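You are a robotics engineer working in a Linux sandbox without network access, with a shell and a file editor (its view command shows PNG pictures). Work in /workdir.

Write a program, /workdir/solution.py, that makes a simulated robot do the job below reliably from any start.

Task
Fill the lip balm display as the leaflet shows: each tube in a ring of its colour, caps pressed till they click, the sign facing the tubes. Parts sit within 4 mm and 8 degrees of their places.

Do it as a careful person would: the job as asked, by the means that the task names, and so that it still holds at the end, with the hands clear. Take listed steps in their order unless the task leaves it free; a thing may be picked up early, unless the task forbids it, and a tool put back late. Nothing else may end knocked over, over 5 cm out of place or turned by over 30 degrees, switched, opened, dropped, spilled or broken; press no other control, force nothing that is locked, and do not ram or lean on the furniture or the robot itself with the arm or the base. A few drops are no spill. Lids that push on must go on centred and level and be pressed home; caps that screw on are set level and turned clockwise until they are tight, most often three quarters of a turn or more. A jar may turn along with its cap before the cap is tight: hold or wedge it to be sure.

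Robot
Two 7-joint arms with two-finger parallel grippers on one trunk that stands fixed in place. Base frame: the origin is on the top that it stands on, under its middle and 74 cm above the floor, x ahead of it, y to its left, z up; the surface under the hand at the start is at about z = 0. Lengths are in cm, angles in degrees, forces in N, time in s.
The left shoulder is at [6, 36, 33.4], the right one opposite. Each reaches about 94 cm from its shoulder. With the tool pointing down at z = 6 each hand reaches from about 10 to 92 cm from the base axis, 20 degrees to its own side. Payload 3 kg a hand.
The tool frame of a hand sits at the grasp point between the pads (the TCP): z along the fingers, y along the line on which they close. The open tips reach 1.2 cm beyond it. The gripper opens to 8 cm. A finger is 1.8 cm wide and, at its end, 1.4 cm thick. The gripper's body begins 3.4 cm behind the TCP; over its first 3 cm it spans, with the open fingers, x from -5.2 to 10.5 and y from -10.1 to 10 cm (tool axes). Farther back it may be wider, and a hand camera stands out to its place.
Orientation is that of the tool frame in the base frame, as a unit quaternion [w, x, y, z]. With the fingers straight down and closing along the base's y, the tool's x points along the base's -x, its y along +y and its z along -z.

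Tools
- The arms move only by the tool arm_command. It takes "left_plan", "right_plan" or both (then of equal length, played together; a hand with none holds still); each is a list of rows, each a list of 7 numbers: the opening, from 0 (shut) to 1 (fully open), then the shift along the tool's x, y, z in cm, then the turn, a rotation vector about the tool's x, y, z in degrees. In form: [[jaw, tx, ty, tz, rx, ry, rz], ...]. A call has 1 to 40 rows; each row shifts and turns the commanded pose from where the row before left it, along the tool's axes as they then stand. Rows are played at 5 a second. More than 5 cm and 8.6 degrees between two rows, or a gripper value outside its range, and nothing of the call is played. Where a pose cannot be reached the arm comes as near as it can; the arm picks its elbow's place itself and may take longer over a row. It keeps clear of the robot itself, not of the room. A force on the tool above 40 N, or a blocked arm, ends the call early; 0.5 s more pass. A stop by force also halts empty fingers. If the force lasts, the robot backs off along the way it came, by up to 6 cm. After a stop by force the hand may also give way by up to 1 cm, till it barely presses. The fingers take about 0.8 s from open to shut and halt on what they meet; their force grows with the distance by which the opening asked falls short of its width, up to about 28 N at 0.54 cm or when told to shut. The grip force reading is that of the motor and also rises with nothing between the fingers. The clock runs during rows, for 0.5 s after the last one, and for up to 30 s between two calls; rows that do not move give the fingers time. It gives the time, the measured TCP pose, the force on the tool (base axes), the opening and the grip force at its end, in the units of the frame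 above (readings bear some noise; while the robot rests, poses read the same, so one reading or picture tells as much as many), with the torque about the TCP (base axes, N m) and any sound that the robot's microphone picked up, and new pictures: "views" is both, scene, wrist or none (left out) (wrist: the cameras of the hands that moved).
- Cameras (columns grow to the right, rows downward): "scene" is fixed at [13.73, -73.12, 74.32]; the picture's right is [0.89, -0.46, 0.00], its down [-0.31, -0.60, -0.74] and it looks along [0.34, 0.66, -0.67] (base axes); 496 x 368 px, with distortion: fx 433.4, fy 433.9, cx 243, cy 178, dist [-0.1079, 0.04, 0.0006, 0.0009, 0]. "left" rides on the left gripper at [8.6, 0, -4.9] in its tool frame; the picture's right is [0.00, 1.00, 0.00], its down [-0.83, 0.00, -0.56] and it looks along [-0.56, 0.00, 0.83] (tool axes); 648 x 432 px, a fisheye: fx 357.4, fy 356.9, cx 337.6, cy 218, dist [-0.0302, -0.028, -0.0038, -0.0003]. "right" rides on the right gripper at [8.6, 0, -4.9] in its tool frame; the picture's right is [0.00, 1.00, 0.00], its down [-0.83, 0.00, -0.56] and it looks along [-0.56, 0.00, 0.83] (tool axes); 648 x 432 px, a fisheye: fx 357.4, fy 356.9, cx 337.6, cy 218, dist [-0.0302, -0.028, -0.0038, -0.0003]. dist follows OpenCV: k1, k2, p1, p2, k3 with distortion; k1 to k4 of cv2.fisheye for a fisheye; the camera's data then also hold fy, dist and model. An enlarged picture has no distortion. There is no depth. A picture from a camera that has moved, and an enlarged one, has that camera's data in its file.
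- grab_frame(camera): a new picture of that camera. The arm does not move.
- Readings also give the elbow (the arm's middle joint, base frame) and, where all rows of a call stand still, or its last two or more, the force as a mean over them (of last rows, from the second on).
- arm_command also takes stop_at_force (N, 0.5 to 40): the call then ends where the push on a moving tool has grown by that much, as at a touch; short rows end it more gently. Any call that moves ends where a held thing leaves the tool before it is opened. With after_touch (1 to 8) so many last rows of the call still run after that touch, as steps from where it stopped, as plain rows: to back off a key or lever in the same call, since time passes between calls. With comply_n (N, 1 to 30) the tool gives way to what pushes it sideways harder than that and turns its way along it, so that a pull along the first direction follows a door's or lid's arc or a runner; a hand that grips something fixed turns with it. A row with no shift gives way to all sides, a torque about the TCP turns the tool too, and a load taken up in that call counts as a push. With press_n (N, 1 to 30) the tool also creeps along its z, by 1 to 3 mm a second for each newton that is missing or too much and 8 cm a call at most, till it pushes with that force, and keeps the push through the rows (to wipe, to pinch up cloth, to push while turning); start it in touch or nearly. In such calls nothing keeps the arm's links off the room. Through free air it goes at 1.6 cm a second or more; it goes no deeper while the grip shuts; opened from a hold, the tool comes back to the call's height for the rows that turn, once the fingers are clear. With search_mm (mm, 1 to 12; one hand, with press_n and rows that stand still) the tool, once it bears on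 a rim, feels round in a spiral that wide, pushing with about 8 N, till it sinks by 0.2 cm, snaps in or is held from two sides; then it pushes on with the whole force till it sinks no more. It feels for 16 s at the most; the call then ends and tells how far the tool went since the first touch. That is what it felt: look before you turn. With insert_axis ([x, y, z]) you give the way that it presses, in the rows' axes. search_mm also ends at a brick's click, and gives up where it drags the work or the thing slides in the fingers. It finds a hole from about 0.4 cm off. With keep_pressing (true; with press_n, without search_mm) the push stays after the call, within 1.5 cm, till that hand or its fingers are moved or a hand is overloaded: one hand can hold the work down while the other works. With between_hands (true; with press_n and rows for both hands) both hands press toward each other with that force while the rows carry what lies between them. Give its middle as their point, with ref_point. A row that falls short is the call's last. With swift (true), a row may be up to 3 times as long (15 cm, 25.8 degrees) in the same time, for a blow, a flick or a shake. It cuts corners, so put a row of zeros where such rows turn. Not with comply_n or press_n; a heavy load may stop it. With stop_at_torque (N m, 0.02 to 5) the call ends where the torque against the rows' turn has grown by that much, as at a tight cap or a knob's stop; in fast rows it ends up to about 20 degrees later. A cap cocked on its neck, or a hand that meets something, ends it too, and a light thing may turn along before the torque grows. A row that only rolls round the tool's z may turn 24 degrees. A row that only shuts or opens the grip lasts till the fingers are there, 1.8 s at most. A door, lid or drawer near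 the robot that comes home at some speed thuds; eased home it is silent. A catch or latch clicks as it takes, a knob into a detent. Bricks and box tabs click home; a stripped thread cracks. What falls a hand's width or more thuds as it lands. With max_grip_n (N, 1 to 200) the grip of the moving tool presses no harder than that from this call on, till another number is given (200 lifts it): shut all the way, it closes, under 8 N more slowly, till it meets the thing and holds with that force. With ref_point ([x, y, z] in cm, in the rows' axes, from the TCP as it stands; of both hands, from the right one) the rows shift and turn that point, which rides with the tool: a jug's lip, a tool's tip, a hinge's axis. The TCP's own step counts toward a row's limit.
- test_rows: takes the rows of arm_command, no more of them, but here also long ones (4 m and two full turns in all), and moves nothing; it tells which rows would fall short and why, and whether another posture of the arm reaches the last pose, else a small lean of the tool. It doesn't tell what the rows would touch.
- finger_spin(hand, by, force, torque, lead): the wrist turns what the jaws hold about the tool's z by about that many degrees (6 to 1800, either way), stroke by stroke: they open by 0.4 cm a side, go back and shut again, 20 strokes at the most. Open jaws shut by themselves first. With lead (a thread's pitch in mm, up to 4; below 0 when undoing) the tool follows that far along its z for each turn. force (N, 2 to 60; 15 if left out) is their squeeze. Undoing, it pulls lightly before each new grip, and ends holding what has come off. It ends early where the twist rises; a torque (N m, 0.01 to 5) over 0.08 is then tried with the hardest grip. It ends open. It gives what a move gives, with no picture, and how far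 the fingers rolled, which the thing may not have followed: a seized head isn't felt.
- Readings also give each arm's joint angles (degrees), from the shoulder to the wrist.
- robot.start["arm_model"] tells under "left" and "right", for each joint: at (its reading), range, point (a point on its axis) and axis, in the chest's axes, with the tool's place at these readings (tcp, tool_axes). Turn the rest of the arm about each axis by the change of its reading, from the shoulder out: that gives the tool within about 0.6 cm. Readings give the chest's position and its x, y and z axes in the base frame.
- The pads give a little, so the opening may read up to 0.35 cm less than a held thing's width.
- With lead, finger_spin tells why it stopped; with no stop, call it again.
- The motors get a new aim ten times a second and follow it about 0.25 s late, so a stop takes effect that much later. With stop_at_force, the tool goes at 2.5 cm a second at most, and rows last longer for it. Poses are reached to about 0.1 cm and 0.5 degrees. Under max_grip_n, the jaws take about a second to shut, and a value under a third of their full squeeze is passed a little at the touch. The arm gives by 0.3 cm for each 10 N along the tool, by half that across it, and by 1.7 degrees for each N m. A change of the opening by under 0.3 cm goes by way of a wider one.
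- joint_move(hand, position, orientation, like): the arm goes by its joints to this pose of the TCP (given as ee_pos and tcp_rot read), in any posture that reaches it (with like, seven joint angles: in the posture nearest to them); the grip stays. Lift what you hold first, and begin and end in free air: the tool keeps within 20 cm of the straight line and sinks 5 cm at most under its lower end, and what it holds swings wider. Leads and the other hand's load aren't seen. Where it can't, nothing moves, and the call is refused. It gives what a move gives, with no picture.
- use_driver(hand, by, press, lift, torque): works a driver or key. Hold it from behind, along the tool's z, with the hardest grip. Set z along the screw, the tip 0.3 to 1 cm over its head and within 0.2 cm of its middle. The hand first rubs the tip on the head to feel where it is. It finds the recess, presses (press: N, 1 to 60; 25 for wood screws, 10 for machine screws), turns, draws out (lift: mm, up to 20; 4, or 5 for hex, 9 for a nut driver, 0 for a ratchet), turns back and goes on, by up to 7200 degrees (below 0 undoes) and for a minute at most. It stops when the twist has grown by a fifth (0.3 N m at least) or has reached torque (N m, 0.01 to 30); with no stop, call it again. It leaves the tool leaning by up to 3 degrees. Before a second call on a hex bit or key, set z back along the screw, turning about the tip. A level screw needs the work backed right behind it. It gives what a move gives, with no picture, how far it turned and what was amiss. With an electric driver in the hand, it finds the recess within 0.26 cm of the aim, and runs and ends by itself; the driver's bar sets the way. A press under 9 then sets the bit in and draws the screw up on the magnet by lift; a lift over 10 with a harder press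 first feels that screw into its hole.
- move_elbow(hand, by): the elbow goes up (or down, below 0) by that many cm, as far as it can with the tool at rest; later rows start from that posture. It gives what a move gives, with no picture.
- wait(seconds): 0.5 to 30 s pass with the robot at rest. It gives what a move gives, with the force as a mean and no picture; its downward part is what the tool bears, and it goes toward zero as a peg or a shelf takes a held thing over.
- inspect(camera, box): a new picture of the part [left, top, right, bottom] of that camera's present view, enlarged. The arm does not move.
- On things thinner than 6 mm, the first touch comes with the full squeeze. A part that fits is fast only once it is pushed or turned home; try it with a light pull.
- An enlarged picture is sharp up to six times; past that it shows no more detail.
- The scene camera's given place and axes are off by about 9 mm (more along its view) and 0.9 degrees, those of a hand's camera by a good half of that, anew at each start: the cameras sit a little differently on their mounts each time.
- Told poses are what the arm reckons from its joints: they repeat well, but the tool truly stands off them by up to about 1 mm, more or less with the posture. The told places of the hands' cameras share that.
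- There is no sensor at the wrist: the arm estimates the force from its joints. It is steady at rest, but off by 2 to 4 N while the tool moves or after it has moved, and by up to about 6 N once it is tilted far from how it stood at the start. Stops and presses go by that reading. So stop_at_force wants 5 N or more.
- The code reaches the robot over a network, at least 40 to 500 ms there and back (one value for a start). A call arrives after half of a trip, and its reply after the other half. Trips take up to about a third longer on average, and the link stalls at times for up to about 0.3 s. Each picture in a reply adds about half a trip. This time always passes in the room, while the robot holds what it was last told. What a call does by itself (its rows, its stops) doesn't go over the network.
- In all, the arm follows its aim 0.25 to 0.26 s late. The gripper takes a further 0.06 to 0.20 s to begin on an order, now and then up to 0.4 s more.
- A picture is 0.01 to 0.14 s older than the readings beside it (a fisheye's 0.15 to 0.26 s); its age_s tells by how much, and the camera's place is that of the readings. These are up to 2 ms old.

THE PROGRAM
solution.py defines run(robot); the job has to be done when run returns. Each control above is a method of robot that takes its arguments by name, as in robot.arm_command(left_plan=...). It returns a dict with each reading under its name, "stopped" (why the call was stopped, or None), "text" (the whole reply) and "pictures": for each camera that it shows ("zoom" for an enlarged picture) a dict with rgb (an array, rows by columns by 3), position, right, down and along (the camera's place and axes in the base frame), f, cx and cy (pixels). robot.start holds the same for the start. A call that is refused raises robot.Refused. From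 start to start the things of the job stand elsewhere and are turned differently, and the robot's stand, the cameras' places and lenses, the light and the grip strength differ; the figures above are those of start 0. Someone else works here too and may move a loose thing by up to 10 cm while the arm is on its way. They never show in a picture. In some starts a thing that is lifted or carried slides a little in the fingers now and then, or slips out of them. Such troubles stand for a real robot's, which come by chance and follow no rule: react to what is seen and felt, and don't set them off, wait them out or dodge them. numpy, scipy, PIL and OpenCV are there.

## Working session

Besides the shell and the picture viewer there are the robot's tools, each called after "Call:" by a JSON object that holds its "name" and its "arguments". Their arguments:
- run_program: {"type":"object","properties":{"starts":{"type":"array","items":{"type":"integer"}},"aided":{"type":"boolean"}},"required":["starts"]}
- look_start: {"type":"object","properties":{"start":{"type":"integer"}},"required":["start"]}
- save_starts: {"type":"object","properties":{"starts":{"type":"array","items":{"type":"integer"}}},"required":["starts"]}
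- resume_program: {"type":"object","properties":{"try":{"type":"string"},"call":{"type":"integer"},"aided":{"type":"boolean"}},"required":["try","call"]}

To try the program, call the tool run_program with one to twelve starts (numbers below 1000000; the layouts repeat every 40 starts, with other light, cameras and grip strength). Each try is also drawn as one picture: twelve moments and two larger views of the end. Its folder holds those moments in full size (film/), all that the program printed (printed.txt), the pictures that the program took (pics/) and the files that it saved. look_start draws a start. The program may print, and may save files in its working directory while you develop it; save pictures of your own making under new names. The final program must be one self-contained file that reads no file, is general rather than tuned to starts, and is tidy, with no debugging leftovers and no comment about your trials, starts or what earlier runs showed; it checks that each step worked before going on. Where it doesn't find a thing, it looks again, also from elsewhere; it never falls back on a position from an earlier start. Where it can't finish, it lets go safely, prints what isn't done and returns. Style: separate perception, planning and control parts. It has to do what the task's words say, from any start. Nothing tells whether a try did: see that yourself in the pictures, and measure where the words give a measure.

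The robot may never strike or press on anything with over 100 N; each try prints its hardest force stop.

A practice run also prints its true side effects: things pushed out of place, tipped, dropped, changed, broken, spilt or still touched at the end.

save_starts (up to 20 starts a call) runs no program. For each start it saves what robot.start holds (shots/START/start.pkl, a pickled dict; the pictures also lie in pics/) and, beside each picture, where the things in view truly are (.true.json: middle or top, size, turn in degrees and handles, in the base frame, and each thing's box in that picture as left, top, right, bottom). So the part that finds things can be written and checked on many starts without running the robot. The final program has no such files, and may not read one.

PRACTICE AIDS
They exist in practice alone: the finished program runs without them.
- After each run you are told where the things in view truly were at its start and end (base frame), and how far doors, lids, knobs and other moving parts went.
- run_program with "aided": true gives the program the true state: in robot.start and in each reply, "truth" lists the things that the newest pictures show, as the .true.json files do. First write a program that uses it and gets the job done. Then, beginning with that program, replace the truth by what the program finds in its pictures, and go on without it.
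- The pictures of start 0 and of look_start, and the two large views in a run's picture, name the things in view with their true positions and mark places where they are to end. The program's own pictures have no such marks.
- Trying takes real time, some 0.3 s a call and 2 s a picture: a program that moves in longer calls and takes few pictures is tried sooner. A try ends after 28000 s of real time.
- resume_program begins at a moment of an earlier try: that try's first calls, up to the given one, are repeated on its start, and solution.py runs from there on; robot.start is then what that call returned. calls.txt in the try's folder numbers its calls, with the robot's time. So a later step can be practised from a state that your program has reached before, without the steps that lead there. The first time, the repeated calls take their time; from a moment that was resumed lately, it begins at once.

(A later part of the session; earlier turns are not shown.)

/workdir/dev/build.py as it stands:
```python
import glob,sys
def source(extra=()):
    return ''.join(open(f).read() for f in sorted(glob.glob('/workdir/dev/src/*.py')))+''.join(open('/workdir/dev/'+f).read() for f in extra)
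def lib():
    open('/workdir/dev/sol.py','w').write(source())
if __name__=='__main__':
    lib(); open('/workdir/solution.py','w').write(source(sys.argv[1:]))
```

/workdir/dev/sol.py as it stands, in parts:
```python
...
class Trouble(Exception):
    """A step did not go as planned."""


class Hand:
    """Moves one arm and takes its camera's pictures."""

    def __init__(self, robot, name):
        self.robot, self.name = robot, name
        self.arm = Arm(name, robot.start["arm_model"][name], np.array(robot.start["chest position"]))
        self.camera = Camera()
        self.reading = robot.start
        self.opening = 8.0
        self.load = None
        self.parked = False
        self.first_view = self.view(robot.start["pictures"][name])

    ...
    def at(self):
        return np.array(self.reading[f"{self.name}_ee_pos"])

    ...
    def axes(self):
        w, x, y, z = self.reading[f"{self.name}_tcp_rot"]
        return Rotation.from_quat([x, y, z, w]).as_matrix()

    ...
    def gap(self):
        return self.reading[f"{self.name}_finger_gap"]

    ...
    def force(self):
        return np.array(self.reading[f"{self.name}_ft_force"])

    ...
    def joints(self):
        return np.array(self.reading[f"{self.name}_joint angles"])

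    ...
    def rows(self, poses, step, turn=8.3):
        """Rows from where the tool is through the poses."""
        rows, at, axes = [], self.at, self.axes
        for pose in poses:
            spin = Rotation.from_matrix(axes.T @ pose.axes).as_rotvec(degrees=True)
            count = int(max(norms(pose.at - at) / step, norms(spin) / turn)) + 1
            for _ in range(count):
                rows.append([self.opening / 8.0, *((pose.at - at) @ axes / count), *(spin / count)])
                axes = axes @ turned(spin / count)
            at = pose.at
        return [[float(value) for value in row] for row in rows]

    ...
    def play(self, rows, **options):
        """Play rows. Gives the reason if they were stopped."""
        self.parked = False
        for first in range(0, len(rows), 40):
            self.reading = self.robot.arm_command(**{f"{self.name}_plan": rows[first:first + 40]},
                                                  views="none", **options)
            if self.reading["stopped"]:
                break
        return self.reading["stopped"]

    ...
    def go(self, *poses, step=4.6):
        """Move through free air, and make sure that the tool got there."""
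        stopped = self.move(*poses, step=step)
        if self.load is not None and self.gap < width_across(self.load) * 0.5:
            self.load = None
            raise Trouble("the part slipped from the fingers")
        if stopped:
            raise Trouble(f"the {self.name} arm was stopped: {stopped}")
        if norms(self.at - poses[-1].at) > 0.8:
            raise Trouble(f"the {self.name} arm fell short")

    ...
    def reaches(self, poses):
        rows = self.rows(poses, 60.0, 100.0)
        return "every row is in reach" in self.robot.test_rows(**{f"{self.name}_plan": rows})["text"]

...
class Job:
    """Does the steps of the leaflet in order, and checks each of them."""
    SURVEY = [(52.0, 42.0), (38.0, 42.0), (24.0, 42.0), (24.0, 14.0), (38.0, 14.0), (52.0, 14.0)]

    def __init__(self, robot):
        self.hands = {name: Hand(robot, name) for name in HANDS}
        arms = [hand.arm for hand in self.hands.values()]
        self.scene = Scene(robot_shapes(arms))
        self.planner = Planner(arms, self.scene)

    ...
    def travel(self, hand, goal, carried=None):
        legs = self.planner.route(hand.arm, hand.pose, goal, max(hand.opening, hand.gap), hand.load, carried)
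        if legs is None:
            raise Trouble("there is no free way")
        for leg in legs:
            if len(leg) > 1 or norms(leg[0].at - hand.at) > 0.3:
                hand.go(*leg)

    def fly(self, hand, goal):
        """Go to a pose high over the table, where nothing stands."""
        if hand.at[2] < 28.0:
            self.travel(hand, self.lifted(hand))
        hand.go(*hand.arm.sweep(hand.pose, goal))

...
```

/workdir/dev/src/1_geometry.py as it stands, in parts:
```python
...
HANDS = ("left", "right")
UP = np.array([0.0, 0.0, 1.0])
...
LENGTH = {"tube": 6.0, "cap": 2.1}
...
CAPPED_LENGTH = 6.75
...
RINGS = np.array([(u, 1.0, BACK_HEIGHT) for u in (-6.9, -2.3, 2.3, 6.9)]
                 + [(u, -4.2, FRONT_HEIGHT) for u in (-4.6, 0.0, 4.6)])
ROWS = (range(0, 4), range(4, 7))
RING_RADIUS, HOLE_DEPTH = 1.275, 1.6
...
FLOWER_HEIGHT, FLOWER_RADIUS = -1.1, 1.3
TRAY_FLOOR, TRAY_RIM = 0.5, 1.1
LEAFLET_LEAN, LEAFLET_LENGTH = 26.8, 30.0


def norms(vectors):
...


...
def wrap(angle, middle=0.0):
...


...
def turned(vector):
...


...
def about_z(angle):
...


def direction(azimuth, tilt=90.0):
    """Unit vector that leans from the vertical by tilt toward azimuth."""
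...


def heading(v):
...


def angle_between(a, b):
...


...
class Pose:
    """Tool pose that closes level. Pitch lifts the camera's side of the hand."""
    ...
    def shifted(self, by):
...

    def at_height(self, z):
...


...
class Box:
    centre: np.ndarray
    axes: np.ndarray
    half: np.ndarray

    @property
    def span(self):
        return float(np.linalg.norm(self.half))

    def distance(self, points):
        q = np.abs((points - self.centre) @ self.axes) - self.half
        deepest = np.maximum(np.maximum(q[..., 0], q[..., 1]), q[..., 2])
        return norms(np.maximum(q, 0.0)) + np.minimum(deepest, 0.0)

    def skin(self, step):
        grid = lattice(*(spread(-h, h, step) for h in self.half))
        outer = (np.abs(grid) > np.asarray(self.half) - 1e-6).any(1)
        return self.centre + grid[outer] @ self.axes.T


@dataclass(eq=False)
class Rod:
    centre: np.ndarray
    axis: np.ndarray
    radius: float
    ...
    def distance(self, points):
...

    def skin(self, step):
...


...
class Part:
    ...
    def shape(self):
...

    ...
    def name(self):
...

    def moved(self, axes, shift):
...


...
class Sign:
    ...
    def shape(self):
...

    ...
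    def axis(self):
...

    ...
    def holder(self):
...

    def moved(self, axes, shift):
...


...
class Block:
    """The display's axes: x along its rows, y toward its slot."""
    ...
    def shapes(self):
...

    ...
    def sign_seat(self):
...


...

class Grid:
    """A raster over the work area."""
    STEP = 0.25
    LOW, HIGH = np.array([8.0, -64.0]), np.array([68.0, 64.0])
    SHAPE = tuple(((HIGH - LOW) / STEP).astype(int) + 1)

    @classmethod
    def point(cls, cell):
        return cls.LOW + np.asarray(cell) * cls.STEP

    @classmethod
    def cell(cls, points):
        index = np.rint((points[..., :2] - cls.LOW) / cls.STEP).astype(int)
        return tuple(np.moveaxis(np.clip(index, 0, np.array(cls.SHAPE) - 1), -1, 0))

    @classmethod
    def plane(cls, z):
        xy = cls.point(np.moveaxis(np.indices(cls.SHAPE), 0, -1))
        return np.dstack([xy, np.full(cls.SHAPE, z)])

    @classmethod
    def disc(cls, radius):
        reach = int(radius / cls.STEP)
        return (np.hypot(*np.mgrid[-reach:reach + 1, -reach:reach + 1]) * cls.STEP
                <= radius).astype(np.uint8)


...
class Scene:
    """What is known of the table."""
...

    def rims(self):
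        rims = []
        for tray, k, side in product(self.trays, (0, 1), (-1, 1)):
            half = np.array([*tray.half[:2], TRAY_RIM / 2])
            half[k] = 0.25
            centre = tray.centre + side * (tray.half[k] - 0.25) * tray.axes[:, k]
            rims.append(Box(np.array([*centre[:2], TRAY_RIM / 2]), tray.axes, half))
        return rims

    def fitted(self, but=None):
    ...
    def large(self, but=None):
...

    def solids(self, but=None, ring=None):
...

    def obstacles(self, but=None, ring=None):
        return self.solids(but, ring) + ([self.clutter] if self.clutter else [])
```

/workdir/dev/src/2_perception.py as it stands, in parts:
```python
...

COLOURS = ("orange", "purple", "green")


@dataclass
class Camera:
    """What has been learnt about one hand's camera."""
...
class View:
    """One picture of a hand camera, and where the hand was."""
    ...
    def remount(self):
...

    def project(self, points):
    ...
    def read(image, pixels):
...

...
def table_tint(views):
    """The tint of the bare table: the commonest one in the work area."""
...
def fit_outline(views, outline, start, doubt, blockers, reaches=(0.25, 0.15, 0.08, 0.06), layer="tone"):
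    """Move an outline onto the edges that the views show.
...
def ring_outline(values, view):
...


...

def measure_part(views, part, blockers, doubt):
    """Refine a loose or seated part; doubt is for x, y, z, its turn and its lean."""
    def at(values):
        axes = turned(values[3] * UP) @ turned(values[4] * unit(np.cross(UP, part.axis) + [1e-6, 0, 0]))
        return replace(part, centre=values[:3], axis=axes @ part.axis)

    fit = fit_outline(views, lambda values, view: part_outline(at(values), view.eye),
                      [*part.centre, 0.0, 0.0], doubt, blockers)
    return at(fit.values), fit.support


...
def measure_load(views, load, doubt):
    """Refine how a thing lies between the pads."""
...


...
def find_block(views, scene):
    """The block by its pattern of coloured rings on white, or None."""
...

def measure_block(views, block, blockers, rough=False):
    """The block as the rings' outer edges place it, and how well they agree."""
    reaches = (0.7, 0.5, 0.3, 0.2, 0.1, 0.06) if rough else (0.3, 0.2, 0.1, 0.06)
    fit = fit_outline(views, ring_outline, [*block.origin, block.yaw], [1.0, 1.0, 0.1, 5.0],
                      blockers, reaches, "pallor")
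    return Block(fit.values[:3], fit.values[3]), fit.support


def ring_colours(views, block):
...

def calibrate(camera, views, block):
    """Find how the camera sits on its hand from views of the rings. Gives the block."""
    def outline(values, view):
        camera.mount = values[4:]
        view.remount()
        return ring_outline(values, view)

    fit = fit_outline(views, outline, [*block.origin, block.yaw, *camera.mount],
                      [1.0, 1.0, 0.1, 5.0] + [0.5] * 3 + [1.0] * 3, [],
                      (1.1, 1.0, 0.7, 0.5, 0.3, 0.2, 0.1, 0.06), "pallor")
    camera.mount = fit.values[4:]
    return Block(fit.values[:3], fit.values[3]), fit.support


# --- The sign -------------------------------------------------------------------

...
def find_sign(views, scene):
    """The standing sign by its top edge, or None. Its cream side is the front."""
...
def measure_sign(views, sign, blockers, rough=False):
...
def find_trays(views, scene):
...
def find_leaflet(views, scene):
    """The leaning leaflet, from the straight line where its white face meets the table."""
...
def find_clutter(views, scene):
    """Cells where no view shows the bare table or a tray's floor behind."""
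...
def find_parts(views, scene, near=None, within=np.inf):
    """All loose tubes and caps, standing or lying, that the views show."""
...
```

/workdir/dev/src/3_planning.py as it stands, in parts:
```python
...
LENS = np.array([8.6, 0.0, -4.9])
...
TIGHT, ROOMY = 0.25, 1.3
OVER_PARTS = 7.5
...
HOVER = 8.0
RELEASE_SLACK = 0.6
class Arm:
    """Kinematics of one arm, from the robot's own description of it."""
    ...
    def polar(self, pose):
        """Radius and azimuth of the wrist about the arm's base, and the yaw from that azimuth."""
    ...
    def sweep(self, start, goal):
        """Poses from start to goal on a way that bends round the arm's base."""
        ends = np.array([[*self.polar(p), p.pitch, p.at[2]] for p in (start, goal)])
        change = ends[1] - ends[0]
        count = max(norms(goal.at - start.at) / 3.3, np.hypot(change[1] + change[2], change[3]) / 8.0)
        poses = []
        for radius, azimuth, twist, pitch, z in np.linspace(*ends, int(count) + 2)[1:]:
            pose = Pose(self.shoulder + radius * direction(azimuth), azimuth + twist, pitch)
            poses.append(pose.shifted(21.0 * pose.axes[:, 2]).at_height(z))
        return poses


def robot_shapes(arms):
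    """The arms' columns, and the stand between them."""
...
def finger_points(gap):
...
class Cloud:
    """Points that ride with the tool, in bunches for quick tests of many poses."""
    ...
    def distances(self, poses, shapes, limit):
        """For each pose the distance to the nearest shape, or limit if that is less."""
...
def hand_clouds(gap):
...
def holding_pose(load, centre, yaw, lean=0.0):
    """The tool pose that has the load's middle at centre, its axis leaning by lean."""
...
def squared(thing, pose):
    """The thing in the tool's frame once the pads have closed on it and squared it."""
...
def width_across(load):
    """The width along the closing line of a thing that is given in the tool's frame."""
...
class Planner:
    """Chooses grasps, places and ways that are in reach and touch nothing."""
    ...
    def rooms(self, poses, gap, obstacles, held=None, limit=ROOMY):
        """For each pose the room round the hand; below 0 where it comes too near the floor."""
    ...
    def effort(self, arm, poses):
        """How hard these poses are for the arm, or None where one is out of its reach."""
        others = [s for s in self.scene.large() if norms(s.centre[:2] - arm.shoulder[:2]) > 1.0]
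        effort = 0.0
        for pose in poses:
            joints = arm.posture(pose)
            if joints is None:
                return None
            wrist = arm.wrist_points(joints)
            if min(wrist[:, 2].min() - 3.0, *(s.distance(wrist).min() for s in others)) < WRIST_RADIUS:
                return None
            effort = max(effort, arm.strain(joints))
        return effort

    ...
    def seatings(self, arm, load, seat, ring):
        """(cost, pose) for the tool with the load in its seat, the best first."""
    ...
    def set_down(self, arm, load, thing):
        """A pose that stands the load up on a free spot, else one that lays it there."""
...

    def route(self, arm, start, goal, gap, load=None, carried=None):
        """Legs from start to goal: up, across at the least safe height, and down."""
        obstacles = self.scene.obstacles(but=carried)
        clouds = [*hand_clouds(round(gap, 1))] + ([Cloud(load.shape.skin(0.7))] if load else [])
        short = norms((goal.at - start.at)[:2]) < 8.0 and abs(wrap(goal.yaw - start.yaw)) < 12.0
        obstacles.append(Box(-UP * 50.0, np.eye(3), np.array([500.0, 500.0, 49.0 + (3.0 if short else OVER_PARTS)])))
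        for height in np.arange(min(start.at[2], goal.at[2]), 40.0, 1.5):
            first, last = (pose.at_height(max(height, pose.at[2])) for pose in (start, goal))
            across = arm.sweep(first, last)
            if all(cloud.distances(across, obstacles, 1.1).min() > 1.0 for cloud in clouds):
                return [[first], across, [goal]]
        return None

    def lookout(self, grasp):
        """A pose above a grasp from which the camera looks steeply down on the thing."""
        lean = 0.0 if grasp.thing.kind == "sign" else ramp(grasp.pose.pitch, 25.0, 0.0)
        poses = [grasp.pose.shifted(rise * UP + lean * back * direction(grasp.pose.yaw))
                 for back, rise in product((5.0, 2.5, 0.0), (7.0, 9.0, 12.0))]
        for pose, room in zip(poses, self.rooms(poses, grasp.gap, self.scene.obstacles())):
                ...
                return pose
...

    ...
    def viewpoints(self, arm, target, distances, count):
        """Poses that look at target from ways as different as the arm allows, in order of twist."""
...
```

```bash
cd /workdir/dev && python - <<'E'
def sub(f,a,b,n=1):
    s=open(f).read(); assert s.count(a)>=1,(f,a); open(f,'w').write(s.replace(a,b) if n==0 else s.replace(a,b,n))
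G,P,L='src/1_geometry.py','src/2_perception.py','src/3_planning.py'
sub(G,'''LEAFLET_LEAN, LEAFLET_LENGTH = 26.8, 30.0
''','''LEAFLET_LEAN, LEAFLET_LENGTH = 26.8, 30.0
FAR_LIMIT = 69.0
''')
sub(G,'''class Grid:
''','''def beyond_work():
    """The space behind the work area, where a wall may stand."""
    return Box(np.array([FAR_LIMIT + 50.0, 0.0, 0.0]), np.eye(3), np.array([50.0, 500.0, 500.0]))


class Grid:
''')
sub(G,'''        return self.solids(but, ring) + ([self.clutter] if self.clutter else [])''','''        return self.solids(but, ring) + [beyond_work()] + ([self.clutter] if self.clutter else [])''')
s=open(P).read(); a=s.index('def calibrate('); b=s.index('# --- The sign')
open(P,'w').write(s[:a]+'''def calibrate(camera, close_views, far_views, block):
    """Find how the camera sits on its hand from views of the rings.

    Gives the block, and how well the close views agree with it.
    """
    def outline(values, view):
        camera.mount = values[4:]
        view.remount()
        return ring_outline(values, view)

    values, doubt = [*block.origin, block.yaw, *np.zeros(6)], [1.0, 1.0, 0.1, 5.0] + [0.5] * 3 + [1.0] * 3
    close = fit_outline(close_views, outline, values, doubt, [], (1.1, 1.0, 0.7, 0.5, 0.3, 0.2, 0.1, 0.06), "pallor")
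    values = fit_outline(close_views + far_views, outline, close.values, doubt, [], (0.5, 0.3, 0.2, 0.1, 0.06),
                         "pallor").values
    camera.mount = values[4:]
    for view in close_views + far_views:
        view.remount()
    return Block(values[:3], values[3]), close.support


'''+s[b:])
sub(L,'''        for radius, azimuth, twist, pitch, z in np.linspace(*ends, int(count) + 2)[1:]:
            pose = Pose(self.shoulder + radius * direction(azimuth), azimuth + twist, pitch)
            poses.append(pose.shifted(21.0 * pose.axes[:, 2]).at_height(z))
        return poses''','''        for radius, azimuth, twist, pitch, z, ahead in np.linspace(*ends, int(count) + 2)[1:]:
            wrist = self.shoulder + radius * direction(azimuth)
            wrist[0] = min(wrist[0], max(ahead, FAR_LIMIT - 13.0))
            pose = Pose(wrist, azimuth + twist, pitch)
            poses.append(pose.shifted(21.0 * pose.axes[:, 2]).at_height(z))
        return poses

    def drawn_in(self, pose):
        """A pose high up near this one, where the arm has room on all sides."""
        radius, azimuth, twist = self.polar(pose)
        at = self.shoulder + np.clip(radius, 40.0, 50.0) * direction(azimuth)
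        return Pose(at, azimuth + twist).at_height(31.0)''')
sub(L,'''[[*self.polar(p), p.pitch, p.at[2]] for p in (start, goal)])''','''[[*self.polar(p), p.pitch, p.at[2], p.at[0] - 21.0 * p.axes[0, 2]] for p in (start, goal)])''')
sub(L,'''        others = [s for s in self.scene.large() if norms(s.centre[:2] - arm.shoulder[:2]) > 1.0]''','''        others = [s for s in self.scene.large() + [beyond_work()] if norms(s.centre[:2] - arm.shoulder[:2]) > 1.0]''')
s=open(L).read(); a=s.index('    def route('); b=s.index('    def lookout(')
open(L,'w').write(s[:a]+'''    def arch(self, arm, start, goal, gap, load):
        """Legs from start to goal: up, across at the least safe height, and down."""
        obstacles = self.scene.obstacles()
        clouds = [*hand_clouds(round(gap, 1))] + ([Cloud(load.shape.skin(0.7))] if load else [])
        short = norms((goal.at - start.at)[:2]) < 8.0 and abs(wrap(goal.yaw - start.yaw)) < 12.0
        obstacles.append(Box(-UP * 50.0, np.eye(3), np.array([500.0, 500.0, 49.0 + (3.0 if short else OVER_PARTS)])))
        for height in np.arange(min(start.at[2], goal.at[2]), 36.0, 1.5):
            first, last = (pose.at_height(max(height, pose.at[2])) for pose in (start, goal))
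            across = arm.sweep(first, last)
            needed = [min(1.0, 0.8 * cloud.distances([first, last], obstacles[:-1], 1.25).min()) for cloud in clouds]
            if min(needed) > 0.3 and all(cloud.distances(across, obstacles, 1.1).min() > room
                                         for cloud, room in zip(clouds, needed)):
                return [[first], across, [goal]]
        return None

    def route(self, arm, start, goal, gap, load):
        """Legs from start to goal, if need be by way of poses high up and drawn in."""
        legs = self.arch(arm, start, goal, gap, load)
        if legs:
            return legs
        first, last = arm.drawn_in(start), arm.drawn_in(goal)
        away, back = self.arch(arm, start, first, gap, load), self.arch(arm, last, goal, gap, load)
        return away + [arm.sweep(first, last)] + back if away and back else None

'''+s[b:])
sub(L,'''    @property
    def load(self):
        return squared(self.thing, self.pose)
''','''    @property
    def load(self):
        return squared(self.thing, self.pose)

    def following(self, thing):
        """The tool's pose for the same hold on the thing where it now is."""
        if thing.kind == "sign":
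            turn = thing.yaw - self.thing.yaw
        else:
            turn = heading(thing.axis) - heading(self.thing.axis) if abs(thing.axis[2]) < 0.9 else 0.0
        at = thing.centre + about_z(turn) @ (self.pose.at - self.thing.centre)
        return Pose(at, self.pose.yaw + wrap(turn), self.pose.pitch).at_height(self.pose.at[2])

    @property
    def rise(self):
        """How far over its pose the fingers are clear of the thing."""
        tips = (self.pose.at + finger_points(round(self.gap, 1)) @ self.pose.axes.T)[:, 2].min()
        return self.thing.shape.skin(1.0)[:, 2].max() - tips + 0.8
''')
E
cat > src/4_control.py <<'E'


# =============================================================================
# Control
# =============================================================================

class Trouble(Exception):
    """A step did not go as planned."""


class Hand:
    """Moves one arm and takes its camera's pictures."""

    def __init__(self, robot, name):
        self.robot, self.name = robot, name
        self.arm = Arm(name, robot.start["arm_model"][name], np.array(robot.start["chest position"]))
        self.camera = Camera()
        self.reading = robot.start
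        self.opening = 8.0
        self.load = None
        self.parked = False
        self.first_view = self.view(robot.start["pictures"][name])

    @property
    def at(self):
        return np.array(self.reading[f"{self.name}_ee_pos"])

    @property
    def axes(self):
        w, x, y, z = self.reading[f"{self.name}_tcp_rot"]
        return Rotation.from_quat([x, y, z, w]).as_matrix()

    @property
    def gap(self):
        return self.reading[f"{self.name}_finger_gap"]

    @property
    def force(self):
        return np.array(self.reading[f"{self.name}_ft_force"])

    @property
    def joints(self):
        return np.array(self.reading[f"{self.name}_joint angles"])

    @property
    def pose(self):
        yaw = heading(self.axes[:, 1]) - 90.0
        fingers = self.axes[:, 2] @ about_z(yaw)
        return Pose(self.at, yaw, float(np.degrees(np.arctan2(-fingers[0], -fingers[2]))))

    @property
    def held(self):
        """The load in the base frame."""
        return self.load.moved(self.axes, self.at)

    def rows(self, poses, step, turn=8.3):
        """Rows from where the tool is through the poses."""
        rows, at, axes = [], self.at, self.axes
        for pose in poses:
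            spin = Rotation.from_matrix(axes.T @ pose.axes).as_rotvec(degrees=True)
            count = int(max(norms(pose.at - at) / step, norms(spin) / turn)) + 1
            for _ in range(count):
                rows.append([self.opening / 8.0, *((pose.at - at) @ axes / count), *(spin / count)])
                axes = axes @ turned(spin / count)
            at = pose.at
        return [[float(value) for value in row] for row in rows]

    def still(self, count):
        return [[self.opening / 8.0, 0.0, 0.0, 0.0, 0.0, 0.0, 0.0]] * count

    def play(self, rows, **options):
        """Play rows. Gives the reason if they were stopped."""
        self.parked = False
        for first in range(0, len(rows), 40):
            self.reading = self.robot.arm_command(**{f"{self.name}_plan": rows[first:first + 40]},
                                                  views="none", **options)
            if self.reading["stopped"]:
                break
        if self.load and self.gap < 0.5 * width_across(self.load):
            raise Trouble(f"the {self.load.name} slipped from the fingers")
        return self.reading["stopped"]

    def go(self, *poses, step=4.6):
        """Move through free air, and make sure that the tool got there."""
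        for way in (poses, poses[-1:]):
            stopped = self.play(self.rows(way, step) + self.still(1))
            if stopped:
                raise Trouble(f"the {self.name} arm was stopped: {stopped}")
            miss = norms(self.at - poses[-1].at)
            if miss < 0.5:
                return
            if miss > 3.0:
                break
        raise Trouble(f"the {self.name} arm fell short")

    def lower(self, pose, force, step=0.2):
        """Go gently to a pose, or till something pushes back. Tells whether it did."""
        return bool(self.play(self.rows([pose], step) + self.still(1), stop_at_force=force))

    def nudge(self, rise, step=0.2, **options):
        """Raise the commanded pose straight up, whatever the tool bears."""
        count = int(abs(rise) / step) + 1
        shift = [float(value) for value in self.axes[2] * rise / count]
        return bool(self.play([[self.opening / 8.0, *shift, 0.0, 0.0, 0.0]] * count + self.still(1), **options))

    def set_opening(self, opening):
        self.opening = float(np.clip(opening, 0.0, 8.0))
        self.play(self.still(2))

    def let_go(self):
        self.load = None
        self.set_opening(self.gap + RELEASE_SLACK + 0.1)

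    def reaches(self, poses):
        rows = self.rows(poses, 60.0, 100.0)
        return "every row is in reach" in self.robot.test_rows(**{f"{self.name}_plan": rows})["text"]

    def view(self, picture):
        return View(picture, self.camera, self.at, self.axes, self.gap)

    def look(self, target=None, radius=None):
        """The whole picture, or an enlarged one of radius round target."""
        if target is None:
            return self.view(self.robot.grab_frame(camera=self.name)["pictures"][self.name])
        first = self.first_view
        local = (target - self.at) @ self.axes
        middle = first.project(first.tool_at + first.tool_axes @ local)
        half = int(np.clip(first.focal[0] * radius / norms(local - LENS), 54, 214))
        column, row = np.clip(middle, half, np.array(first.size[::-1]) - half).astype(int)
        box = [int(v) for v in (column - half, row - half, column + half, row + half)]
        return self.view(self.robot.inspect(camera=self.name, box=box)["pictures"]["zoom"])


class Job:
    """Does the steps of the leaflet in order, and checks each of them."""
    SURVEY = [(53.0, 14.0, -90.0), (38.0, 14.0, 0.0), (24.0, 14.0, 0.0),
              (24.0, 42.0, 0.0), (38.0, 42.0, 0.0), (53.0, 42.0, -90.0)]
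    ATTEMPTS = 10

    def __init__(self, robot):
        self.hands = {name: Hand(robot, name) for name in HANDS}
        arms = [hand.arm for hand in self.hands.values()]
        self.scene = Scene(robot_shapes(arms))
        self.planner = Planner(arms, self.scene)
        self.sign_fitted = False

    # --- Getting about ---

    def travel(self, hand, goal):
        legs = self.planner.route(hand.arm, hand.pose, goal, max(hand.opening, hand.gap), hand.load)
        if legs is None:
            raise Trouble("there is no free way")
        for leg in legs:
            if len(leg) > 1 or norms(leg[0].at - hand.at) > 0.3 or leg is legs[-1]:
                hand.go(*leg)

    def fly(self, hand, goal):
        """Go to a pose high over the table, where nothing stands."""
        if hand.at[2] < 24.0:
            self.travel(hand, hand.arm.drawn_in(hand.pose))
        elif hand.at[2] < 29.0 or hand.at[0] > 55.0:
            hand.go(hand.arm.drawn_in(hand.pose))
        hand.go(*hand.arm.sweep(hand.pose, goal))

    def park(self, hand):
        if not hand.parked:
            side = np.sign(hand.arm.shoulder[1])
            self.fly(hand, Pose(hand.arm.shoulder + 40.0 * direction(50.0 * side), 50.0 * side).at_height(32.0))
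            hand.parked = True

    def take_turn(self, hand):
        for other in self.hands.values():
            if other is not hand:
                self.park(other)

    # --- Looking ---

    def survey_views(self):
        views = []
        for hand in sorted(self.hands.values(), key=lambda h: h.parked):
            self.take_turn(hand)
            side = np.sign(hand.arm.shoulder[1])
            for x, y, yaw in self.SURVEY[::-1 if hand.parked else 1]:
                pose = Pose(np.array([x, y * side, 38.0]), yaw * side, 30.0)
                self.fly(hand, pose.shifted(-pose.axes @ LENS))
                hand.opening = 8.0
                views.append(hand.look())
        return views

    def views_round(self, hand, target, distances, count, radius=None):
        self.take_turn(hand)
        views = []
        for pose in self.planner.viewpoints(hand.arm, target, distances, count):
            self.travel(hand, pose)
            views.append(hand.look(target, radius) if radius else hand.look())
        return views

    def find_fixtures(self, views):
        scene = self.scene
        scene.leaflet = None
        if not self.sign_fitted:
            scene.sign = find_sign(views, scene)
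            scene.holder = scene.sign.holder() if scene.sign else scene.holder
        scene.leaflet = find_leaflet(views, scene)
        scene.trays = find_trays(views, scene)

    def find_loose(self, views):
        self.scene.loose = self.scene.likeliest(find_parts(views, self.scene))
        self.scene.clutter = find_clutter(views, self.scene)

    def get_to_know(self):
        """Find the block, learn both cameras on it, and then find all else."""
        scene, views = self.scene, self.survey_views()
        own = {hand: [view for view in views if view.camera is hand.camera] for hand in self.hands.values()}
        for hand in own:
            hand.camera.table_tint = table_tint(own[hand])
        scene.block = find_block(views, scene)
        if scene.block is None:
            raise Trouble("the display is not in sight")
        self.find_fixtures(views)
        for hand in sorted(own, key=lambda h: h.parked):
            close = self.views_round(hand, scene.block.place([0.0, -1.0, 3.8]), (21.0, 26.0), 4, 10.0)
            scene.block, support = calibrate(hand.camera, close, own[hand], scene.block)
            if support < 0.75:
                raise Trouble("the pictures of the display do not agree")
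        scene.colours = ring_colours(views, scene.block)
        self.find_fixtures(views)
        self.find_loose(views)

    def look_everywhere(self):
        views = self.survey_views()
        self.find_block_again(views)
        self.find_fixtures(views)
        self.find_loose(views)

    def find_block_again(self, views):
        scene = self.scene
        block, support = measure_block(views, scene.block, scene.fitted(), rough=True)
        if support < 0.5:
            block = find_block(views, scene)
            if block is None:
                raise Trouble("the display is not in sight")
            block, _ = measure_block(views, block, replace(scene, block=block).fitted(), rough=True)
        scene.block = block

    def look_round(self, hand, place):
        """Find the loose parts near a place anew."""
        scene = self.scene
        views = self.views_round(hand, place * [1, 1, 0], (28.0, 33.0), 3)
        if len(views) < 2:
            return self.look_everywhere()
        kept = [part for part in scene.loose if norms((part.centre - place)[:2]) > 13.0]
        scene.loose = scene.likeliest(kept + find_parts(views, scene, place, 13.0))

    # --- Picking up ---

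    def sight_part(self, hand, grasp):
        """Go over the part in two stages, and measure it."""
        scene, known = self.scene, grasp.thing
        self.travel(hand, self.planner.lookout(grasp))
        wide = hand.look()
        seen = find_parts([wide], scene, known.centre, 11.0)
        same = [part for part in seen if part.colour == known.colour and known.shape.distance(part.centre) < 0.0]
        part, support = measure_part([wide], known, scene.solids(but=known), PART_DOUBT, rough=True)
        if not same and support < 0.6:
            scene.loose.remove(known)
            self.look_round(hand, known.centre)
            raise Trouble(f"the {known.name} is no longer where it was")
        strangers = [new for new in seen if new.score > 0.45
                     and all(old.shape.distance(new.centre) > 0.3 for old in scene.loose)]
        if strangers and self.planner.rooms([grasp.pose], grasp.gap, [new.shape for new in strangers])[0] < TIGHT:
            scene.loose += strangers
            raise Trouble(f"something has been put beside the {known.name}")
        self.travel(hand, grasp.following(part).shifted(grasp.rise * UP))
        close = hand.look(part.centre, LENGTH[part.kind] / 2 + 1.5)
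        part, support = measure_part([close], part, scene.solids(but=known), PART_DOUBT)
        if support < 0.45:
            scene.loose.remove(known)
            self.look_round(hand, known.centre)
            raise Trouble(f"the {known.name} does not look as it should")
        return part

    def sight_sign(self, hand, grasp):
        scene, sign = self.scene, grasp.thing
        pose, views = grasp.pose.shifted(HOVER * UP), []
        for spot in (pose.shifted(-6.0 * sign.axes[:, 1]), pose):
            self.travel(hand, spot)
            views.append(hand.look())
        sign, support = measure_sign(views, sign, scene.solids(but=sign)[:0], rough=True)
        if support < 0.45:
            self.look_everywhere()
            raise Trouble("the sign is no longer where it was")
        hand.go(grasp.following(sign).shifted(grasp.rise * UP))
        return sign

    def pick(self, hand, grasp):
        scene = self.scene
        self.take_turn(hand)
        hand.opening = grasp.gap
        thing = self.sight_sign(hand, grasp) if grasp.thing.kind == "sign" else self.sight_part(hand, grasp)
        pose = grasp.following(thing)
        hand.go(pose.at_height(hand.at[2] - 0.3))
        if hand.lower(pose, 8.0, 0.4):
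            raise Trouble(f"the fingers met something beside the {thing.name}")
        hand.set_opening(0.0)
        load = squared(thing, hand.pose)
        if not -0.3 < hand.gap - width_across(load) < 0.25 or hand.gap < 0.2:
            hand.set_opening(grasp.gap)
            raise Trouble(f"the fingers missed the {thing.name}")
        hand.load = load
        if thing.kind == "sign":
            scene.sign = None
        else:
            scene.loose.remove(grasp.thing)
        hand.go(hand.pose.shifted(3.5 * UP), step=1.0)

    # --- Fitting ---

    def check_load(self, hand, view):
        load, support = measure_load([view], hand.load, LOAD_DOUBT)
        if support > 0.4:
            hand.load = load
        return support

    def seat(self, kind, ring):
        block = self.scene.block
        if kind == "sign":
            return block.sign_seat()
        return block.seat(ring, kind, self.scene.colours[ring] if kind == "tube" else "white")

    def aim(self, hand, ring, yaw):
        """Measure the load and its seat in one close picture. Gives the seat."""
        scene, kind = self.scene, hand.load.kind
        seat = self.seat(kind, ring)
        mouth = seat.foot + ENTRY[kind] * UP
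        view = hand.look() if kind == "sign" else hand.look((mouth + hand.held.centre) / 2, 4.2)
        self.check_load(hand, view)
        blockers = [hand.held.shape] + scene.fitted(ring)
        if kind == "cap":
            tube, support = measure_part([view], self.seat("tube", ring), blockers + scene.block.shapes(), TUBE_DOUBT)
            return replace(seat, centre=tube.centre + (seat.centre[2] - tube.centre[2]) * tube.axis)
        scene.block, support = measure_block([view], scene.block, blockers, fine=True)
        return self.seat(kind, ring)

    def fit(self, hand, ring):
        """Bring the load into its seat. Tells whether the arm can."""
        scene, kind = self.scene, hand.load.kind
        goals = [pose for _, pose in self.planner.seatings(hand.arm, hand.load, self.seat(kind, ring), ring)]
        if not goals:
            return False
        yaw = goals[0].yaw
        self.travel(hand, goals[0].shifted(HOVER * UP))
        view = hand.look()
        self.check_load(hand, view)
        block, support = measure_block([view], scene.block, [hand.held.shape] + scene.fitted(), rough=True)
        if support < 0.5:
            self.find_block_again(self.views_round(hand, scene.block.origin, (30.0, 35.0), 3))
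            raise Trouble("the display is no longer where it was")
        scene.block = block
        seat = self.seat(kind, ring)
        for _ in range(3):
            hand.go(holding_pose(hand.load, seat.centre + (ENTRY[kind] + 1.4) * UP, yaw), step=2.0)
            seat = self.aim(hand, ring, yaw)
            yaw = seat.yaw + 180.0 * (hand.load.axes[0, 0] > 0) if kind == "sign" else yaw
            goal = holding_pose(hand.load, seat.centre, yaw)
            for rise in (0.8, 0.35):
                hand.go(goal.shifted((ENTRY[kind] + rise) * UP))
            hand.lower(goal.shifted((0.25 if kind == "cap" else -0.1) * UP), 9.0)
            if hand.at[2] - goal.at[2] < (0.6 if kind == "cap" else 0.3):
                break
            hand.nudge(ENTRY[kind], 0.5)
        else:
            raise Trouble(f"the {hand.load.name} does not go into its place")
        if kind == "cap":
            self.press_home(hand)
        hand.let_go()
        hand.go(hand.pose.shifted(5.0 * UP), step=1.5)
        if kind == "sign":
            scene.sign, self.sign_fitted = seat, True
        else:
            (scene.tubes if kind == "tube" else scene.caps).add(ring)
        hand.look(seat.centre, 4.5)
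        return True

    def press_home(self, hand):
        """Press the held cap down till it clicks."""
        level, rest, pressed = hand.at[2], hand.force[2], 0.0
        for depth in (0.9, 0.25, 0.25, 0.25):
            stopped = hand.nudge(-depth)
            pressed += depth
            clicked = "snap" in hand.reading["text"]
            if clicked or stopped or hand.force[2] - rest > 32.0:
                break
        if not stopped:
            hand.nudge(pressed - (level - hand.at[2]), 0.4)
        if not clicked:
            raise Trouble("the cap did not click")

    def put_down(self, hand):
        scene = self.scene
        self.check_load(hand, hand.look(hand.held.centre, 4.2))
        goal = self.planner.set_down(hand.arm, hand.load, hand.held)
        if goal is None:
            raise Trouble(f"there is no place for the {hand.load.name}")
        self.travel(hand, goal.shifted(3.0 * UP))
        hand.lower(goal.shifted(-0.1 * UP), 6.0)
        place = hand.held.centre
        hand.let_go()
        hand.go(hand.pose.shifted(HOVER * UP), step=1.5)
        self.look_round(hand, place)

    # --- The order of the job ---

    def wanted(self, seat):
        if seat.kind == "sign":
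            return [self.scene.sign] if self.scene.sign else []
        return [part for part in self.scene.loose if part.name == seat.name]

    def attempt(self, kind, ring, refused):
        """One go at a step. Tells whether it is done."""
        seat = self.seat(kind, ring)
        hand = next((hand for hand in self.hands.values() if hand.load), None)
        if hand is None:
            if not self.wanted(seat):
                self.look_everywhere()
            transfers = self.planner.transfers(self.wanted(seat), seat, ring, lambda transfer: False)
            if not transfers:
                raise Trouble(f"no {seat.name} can be picked up")
            hand = self.hands[transfers[0].grasp.arm.name]
            self.pick(hand, transfers[0].grasp)
            if not transfers[0].seats:
                self.put_down(hand)
                return False
        if self.fit(hand, ring):
            return True
        self.put_down(hand)
        return False

    def recover(self):
        for hand in self.hands.values():
            if hand.load and hand.gap < 0.5 * width_across(hand.load):
                hand.load = None
            if hand.at[2] < 16.0:
                hand.nudge(4.0, 1.0)

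    def complete(self, kind, ring):
        refused = []
        for _ in range(self.ATTEMPTS):
            try:
                if self.attempt(kind, ring, refused):
                    return True
            except Trouble as trouble:
                print(f"{kind} {ring}: {trouble}")
                self.recover()
        return False

    def do(self):
        self.get_to_know()
        steps = [(kind, ring) for row in ROWS for kind in ("tube", "cap") for ring in row] + [("sign", None)]
        for kind, ring in steps:
            if not self.complete(kind, ring):
                break
        for hand in self.hands.values():
            self.park(hand)
E
python - <<'E'
def sub(f,a,b,n=1):
    s=open(f).read(); assert s.count(a)>=1,(f,a); open(f,'w').write(s.replace(a,b) if n==0 else s.replace(a,b,n))
G,P,L='/workdir/dev/src/1_geometry.py','/workdir/dev/src/2_perception.py','/workdir/dev/src/3_planning.py'
sub(G,'''TRAY_FLOOR, TRAY_RIM''','''ENTRY = {"tube": HOLE_DEPTH, "cap": LENGTH["tube"] + LENGTH["cap"] - CAPPED_LENGTH, "sign": HOLE_DEPTH}
TRAY_FLOOR, TRAY_RIM''')
sub(G,'''    def rims(self):''','''    def likeliest(self, parts):
        """Of parts that may be there, as many as the job still needs and those beyond doubt."""
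        needed = ["white"] * (len(RINGS) - len(self.caps))
        needed += [colour for ring, colour in enumerate(self.colours) if ring not in self.tubes]
        kept = []
        for part in sorted(parts, key=lambda part: -part.score - 0.15 * part.upright):
            if part.score > 0.5 or part.colour in needed and part.score > (0.25 if part.upright else 0.35):
                kept.append(part)
                if part.colour in needed:
                    needed.remove(part.colour)
        return kept

    def rims(self):''')
sub(P,'''COLOURS = ("orange", "purple", "green")
''','''COLOURS = ("orange", "purple", "green")
PART_DOUBT = (0.3, 0.3, 0.05, 10.0, 0.5)
TUBE_DOUBT = (0.2, 0.2, 0.05, 0.1, 0.1)
LOAD_DOUBT = (0.3, 0.1, 0.3, 5.0)
''')
sub(P,'''def measure_part(views, part, blockers, doubt):''','''def measure_part(views, part, blockers, doubt, rough=False):''')
sub(P,'''                      [*part.centre, 0.0, 0.0], doubt, blockers)''','''                      [*part.centre, 0.0, 0.0], doubt, blockers, (0.4, 0.3) * rough + (0.25, 0.15, 0.08, 0.06))''')
sub(P,'''def measure_block(views, block, blockers, rough=False):''','''def measure_block(views, block, blockers, rough=False, fine=False):''')
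sub(P,'''[*block.origin, block.yaw], [1.0, 1.0, 0.1, 5.0],
                      blockers, reaches, "pallor")''','''[*block.origin, block.yaw],
                      [0.3, 0.3, 0.01, 0.1] if fine else [1.0, 1.0, 0.1, 5.0], blockers, reaches, "pallor")''')
E
cat > rec.py <<'E'


# ---- development harness ----
import pickle as _pk, time as _tm, traceback as _tb
np.set_printoptions(precision=2, suppress=True, linewidth=200)
_log = open('log.txt', 'w')
def log(*a):
    print(*a, file=_log, flush=True)
_S = {'truth': None, 'job': None, 'n': 0, 'k': 0, 't': 0}
class Recorder:
    def __init__(s, robot):
        s.r = robot; s.start = robot.start; s.Refused = robot.Refused; s.last = robot.start
        _pk.dump(robot.start, open('start.pkl', 'wb'))
    def __getattr__(s, name):
        def call(**kw):
            rep = getattr(s.r, name)(**kw); _S['k'] += 1; k = _S['k']
            if 'left_ee_pos' in rep: s.last = rep; _S['t'] = rep['t']
            if rep.get('pictures'):
                job = _S['job']; _S['truth'] = rep.get('truth')
                state = job and dict(scene=replace(job.scene, clutter=None), cams={n: h.camera for n, h in job.hands.items()}, loads={n: h.load for n, h in job.hands.items()})
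                _pk.dump(dict(s.last, pictures=rep['pictures'], truth=rep.get('truth'), kw=kw, state=_plain(state)), open(f'p{_S["n"]:03d}.pkl', 'wb'))
                log(f'  #{k} p{_S["n"]:03d}', kw.get('box', '')); _S['n'] += 1
            elif name == 'test_rows':
                if 'every row' not in rep['text']: log(f'  #{k} test', rep['text'][:400])
            else:
                h = 'left' if 'left_plan' in kw or kw.get('hand') == 'left' else 'right'
                rows = kw.get(h + '_plan', [])
                extra = [l for l in rep['text'].split('\n') if not l.startswith(('left_', 'right_', 't:', 'chest', 'left joints', 'right joints'))]
                log(f'  #{k} t{rep["t"]:.0f}', name[:3], h[0], len(rows), {k: v for k, v in kw.items() if 'plan' not in k and k != 'views'} or '',
                    rep[h + '_ee_pos'], 'F', rep[h + '_ft_force'], 'g', rep[h + '_finger_gap'], 'q', [round(q) for q in rep[h + '_joint angles']], *extra)
            return rep
        return call
def _plain(o):
    import dataclasses
    if dataclasses.is_dataclass(o): return ('@', type(o).__name__, {f.name: _plain(getattr(o, f.name)) for f in dataclasses.fields(o)})
    if isinstance(o, dict): return {k: _plain(v) for k, v in o.items()}
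    if isinstance(o, list): return [_plain(v) for v in o]
    return o
def _true(kind, centre):
    key = {'sign': 'sign', 'block': 'block'}.get(kind, 'balm')
    c = [t for t in _S['truth'] or [] if key in t['name'] and (key != 'balm' or 'sign' not in t['name'] and ('cap' in t['name']) == (kind == 'cap'))]
    if not c: return ''
    t = min(c, key=lambda t: norms(centre - t['centre']))
    return f"err {centre - t['centre']} yaw {t.get('yaw')} tilt {t.get('tilt')}"
def _tell(name, say):
    f = globals()[name]
    def g(*a, **k):
        r = f(*a, **k); log('    ' + name, *say(r, *a)); return r
    globals()[name] = g
_tell('measure_part', lambda r, v, p, *a: (p.name, r[0].centre, 'd', r[0].centre - p.centre, f'sup {r[1]:.2f}', _true(p.kind, r[0].centre)))
_tell('measure_sign', lambda r, v, p, *a: (r[0].centre, round(r[0].yaw, 1), f'sup {r[1]:.2f}', _true('sign', r[0].centre)))
_tell('measure_block', lambda r, v, b, *a: (r[0].origin, round(r[0].yaw, 2), 'd', r[0].origin - b.origin, f'sup {r[1]:.2f}', _true('block', r[0].origin + 2.3 * UP)))
_tell('measure_load', lambda r, v, l, *a: (r[0].centre, round(heading(-r[0].axis[[2, 0]]), 1), 'd', r[0].centre - l.centre, round(angle_between(r[0].axis, l.axis), 1), f'sup {r[1]:.2f}', _true(l.kind, r[0].moved(v[0].tool_axes, v[0].tool_at).centre), 'own', round(angle_between(v[0].tool_axes @ r[0].axis, UP), 1)))
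_tell('calibrate', lambda r, c, *a: (c.mount, r[0].origin, round(r[0].yaw, 2), f'sup {r[1]:.2f}'))
_tell('find_parts', lambda r, *a: [f'{p.colour[0]}{"" if p.upright else "L"}({p.centre[0]:.1f},{p.centre[1]:.1f}){p.score:.2f}' for p in r])
def _trace(name, say=lambda *a: ()):
    f = getattr(Job, name)
    def g(s, *a):
        log(f'{name} @{_S["k"]}', *say(*a))
        try: return f(s, *a)
        except Trouble as e:
            if name == 'attempt': log('TROUBLE', e)
            raise
    setattr(Job, name, g)
_trace('attempt', lambda kind, ring, *a: (kind, ring))
_trace('pick', lambda h, g: (h.name, g.thing.name, g.thing.centre, 'pose', g.pose.at, round(g.pose.yaw), g.pose.pitch, 'gap', round(g.gap, 1), 'cost', round(g.cost, 1)))
for _n in ('fit', 'put_down', 'look_round', 'look_everywhere', 'recover', 'get_to_know'): _trace(_n)
E
cat > x1.py <<'E'
def run(robot):
    job = _S['job'] = Job(Recorder(robot))
    try: job.do()
    except Exception: log(_tb.format_exc()); print(_tb.format_exc()[-600:])
    print('done', sorted(job.scene.tubes), sorted(job.scene.caps), job.sign_fitted, 't', _S['t'], 'pics', _S['n'], 'calls', _S['k'])
E
python build.py rec.py x1.py && python -c "import sol"
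```

```text
(no output)
```

Call:
{"name": "run_program", "arguments": {"starts": [40], "aided": true}}

```text
start 40: the program ran to its end; ended at 205 s after 118 calls; force stops 0; side effects: display tube2 is still touched; picture: runs/012_start40/film.png
truly, at the start (base frame, cm): display block middle [35.5, -5.5, 2.3], turned -90.0 degrees; orange lip balm middle [18.3, -14.3, 3.0], turned 28.0 degrees; purple lip balm middle [21.9, -28.6, 3.0], turned 140.0 degrees; purple lip balm middle [46.8, -27.9, 3.5], turned 97.0 degrees; orange lip balm middle [25.1, -11.5, 3.0], turned 28.0 degrees; green lip balm middle [46.6, -12.0, 3.0], turned 35.0 degrees; orange lip balm middle [38.1, -19.9, 3.0], turned 167.0 degrees; green lip balm middle [27.9, -29.1, 3.5], turned 38.0 degrees; lip balm sign middle [42.2, 27.3, 6.5], turned -86.0 degrees; lip balm cap middle [31.0, 8.6, 1.1], turned 102.0 degrees; lip balm cap middle [45.5, 3.3, 1.1], turned -175.0 degrees; lip balm cap middle [49.6, -4.5, 1.1], turned 62.0 degrees; lip balm cap middle [45.1, 25.5, 1.6], turned -62.0 degrees; lip balm cap middle [18.8, 6.3, 1.1], turned -30.0 degrees; lip balm cap middle [30.4, 12.9, 1.1], turned -114.0 degrees; lip balm cap middle [44.9, 7.8, 1.1], turned -106.0 degrees
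truly, at the end (base frame, cm): display block middle [35.5, -5.5, 2.3], turned -90.0 degrees; orange lip balm middle [18.3, -14.3, 3.0], turned 28.0 degrees; purple lip balm middle [21.9, -28.6, 9.0], turned 140.0 degrees; purple lip balm middle [46.8, -27.9, 3.5], turned 97.0 degrees; green lip balm middle [46.6, -12.0, 3.0], turned 35.0 degrees; orange lip balm middle [38.1, -19.9, 3.0], turned 167.0 degrees; green lip balm middle [27.9, -29.1, 3.5], turned 38.0 degrees; lip balm cap middle [45.5, 3.3, 1.1], turned -175.0 degrees; lip balm cap middle [49.6, -4.5, 1.1], turned 62.0 degrees; lip balm cap middle [44.9, 7.8, 1.1], turned -106.0 degrees; yellow parts tray middle [37.2, -33.6, 1.0], turned -95.0 degrees; green face cloth middle [33.0, -57.5, 3.1], its own corners [[35.6, -53.0, 0.3], [25.6, -54.2, 0.3], [26.8, -62.5, 0.3], [43.4, -56.8, 0.5]], 18% lying open; display leaflet middle [61.2, -30.9, 13.3], turned -88.0 degrees
tube 1: the left arm fell short
tube 1: the left arm fell short
tube 1: the left arm fell short
tube 1: the left arm fell short
tube 1: the left arm fell short
tube 1: the left arm fell short
tube 1: the left arm fell short
tube 1: the left arm fell short
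tube 1: the left arm fell short
tube 1: the left arm fell short
lution.py", line 1629, in park
    self.fly(hand, Pose(hand.arm.shoulder + 40.0 * direction(50.0 * side), 50.0 * side).at_height(32.0))
    ~~~~~~~~^^^^^^^^^^^^^^^^^^^^^^^^^^^^^^^^^^^^^^^^^^^^^^^^^^^^^^^^^^^^^^^^^^^^^^^^^^^^^^^^^^^^^^^^^^^^
  File "solution.py", line 1621, in fly
    self.travel(hand, hand.arm.drawn_in(hand.pose))
    ~~~~~~~~~~~^^^^^^^^^^^^^^^^^^^^^^^^^^^^^^^^^^^^
  File "solution.py", line 1616, in travel
    hand.go(*leg)
    ~~~~~~~^^^^^^
  File "solution.py", line 1555, in go
    raise Trouble(f"the {self.name} arm fell short")
<run_path>.Trouble: the left arm fell short

done [0] [] False t 205.2 pics 27 calls 118
```

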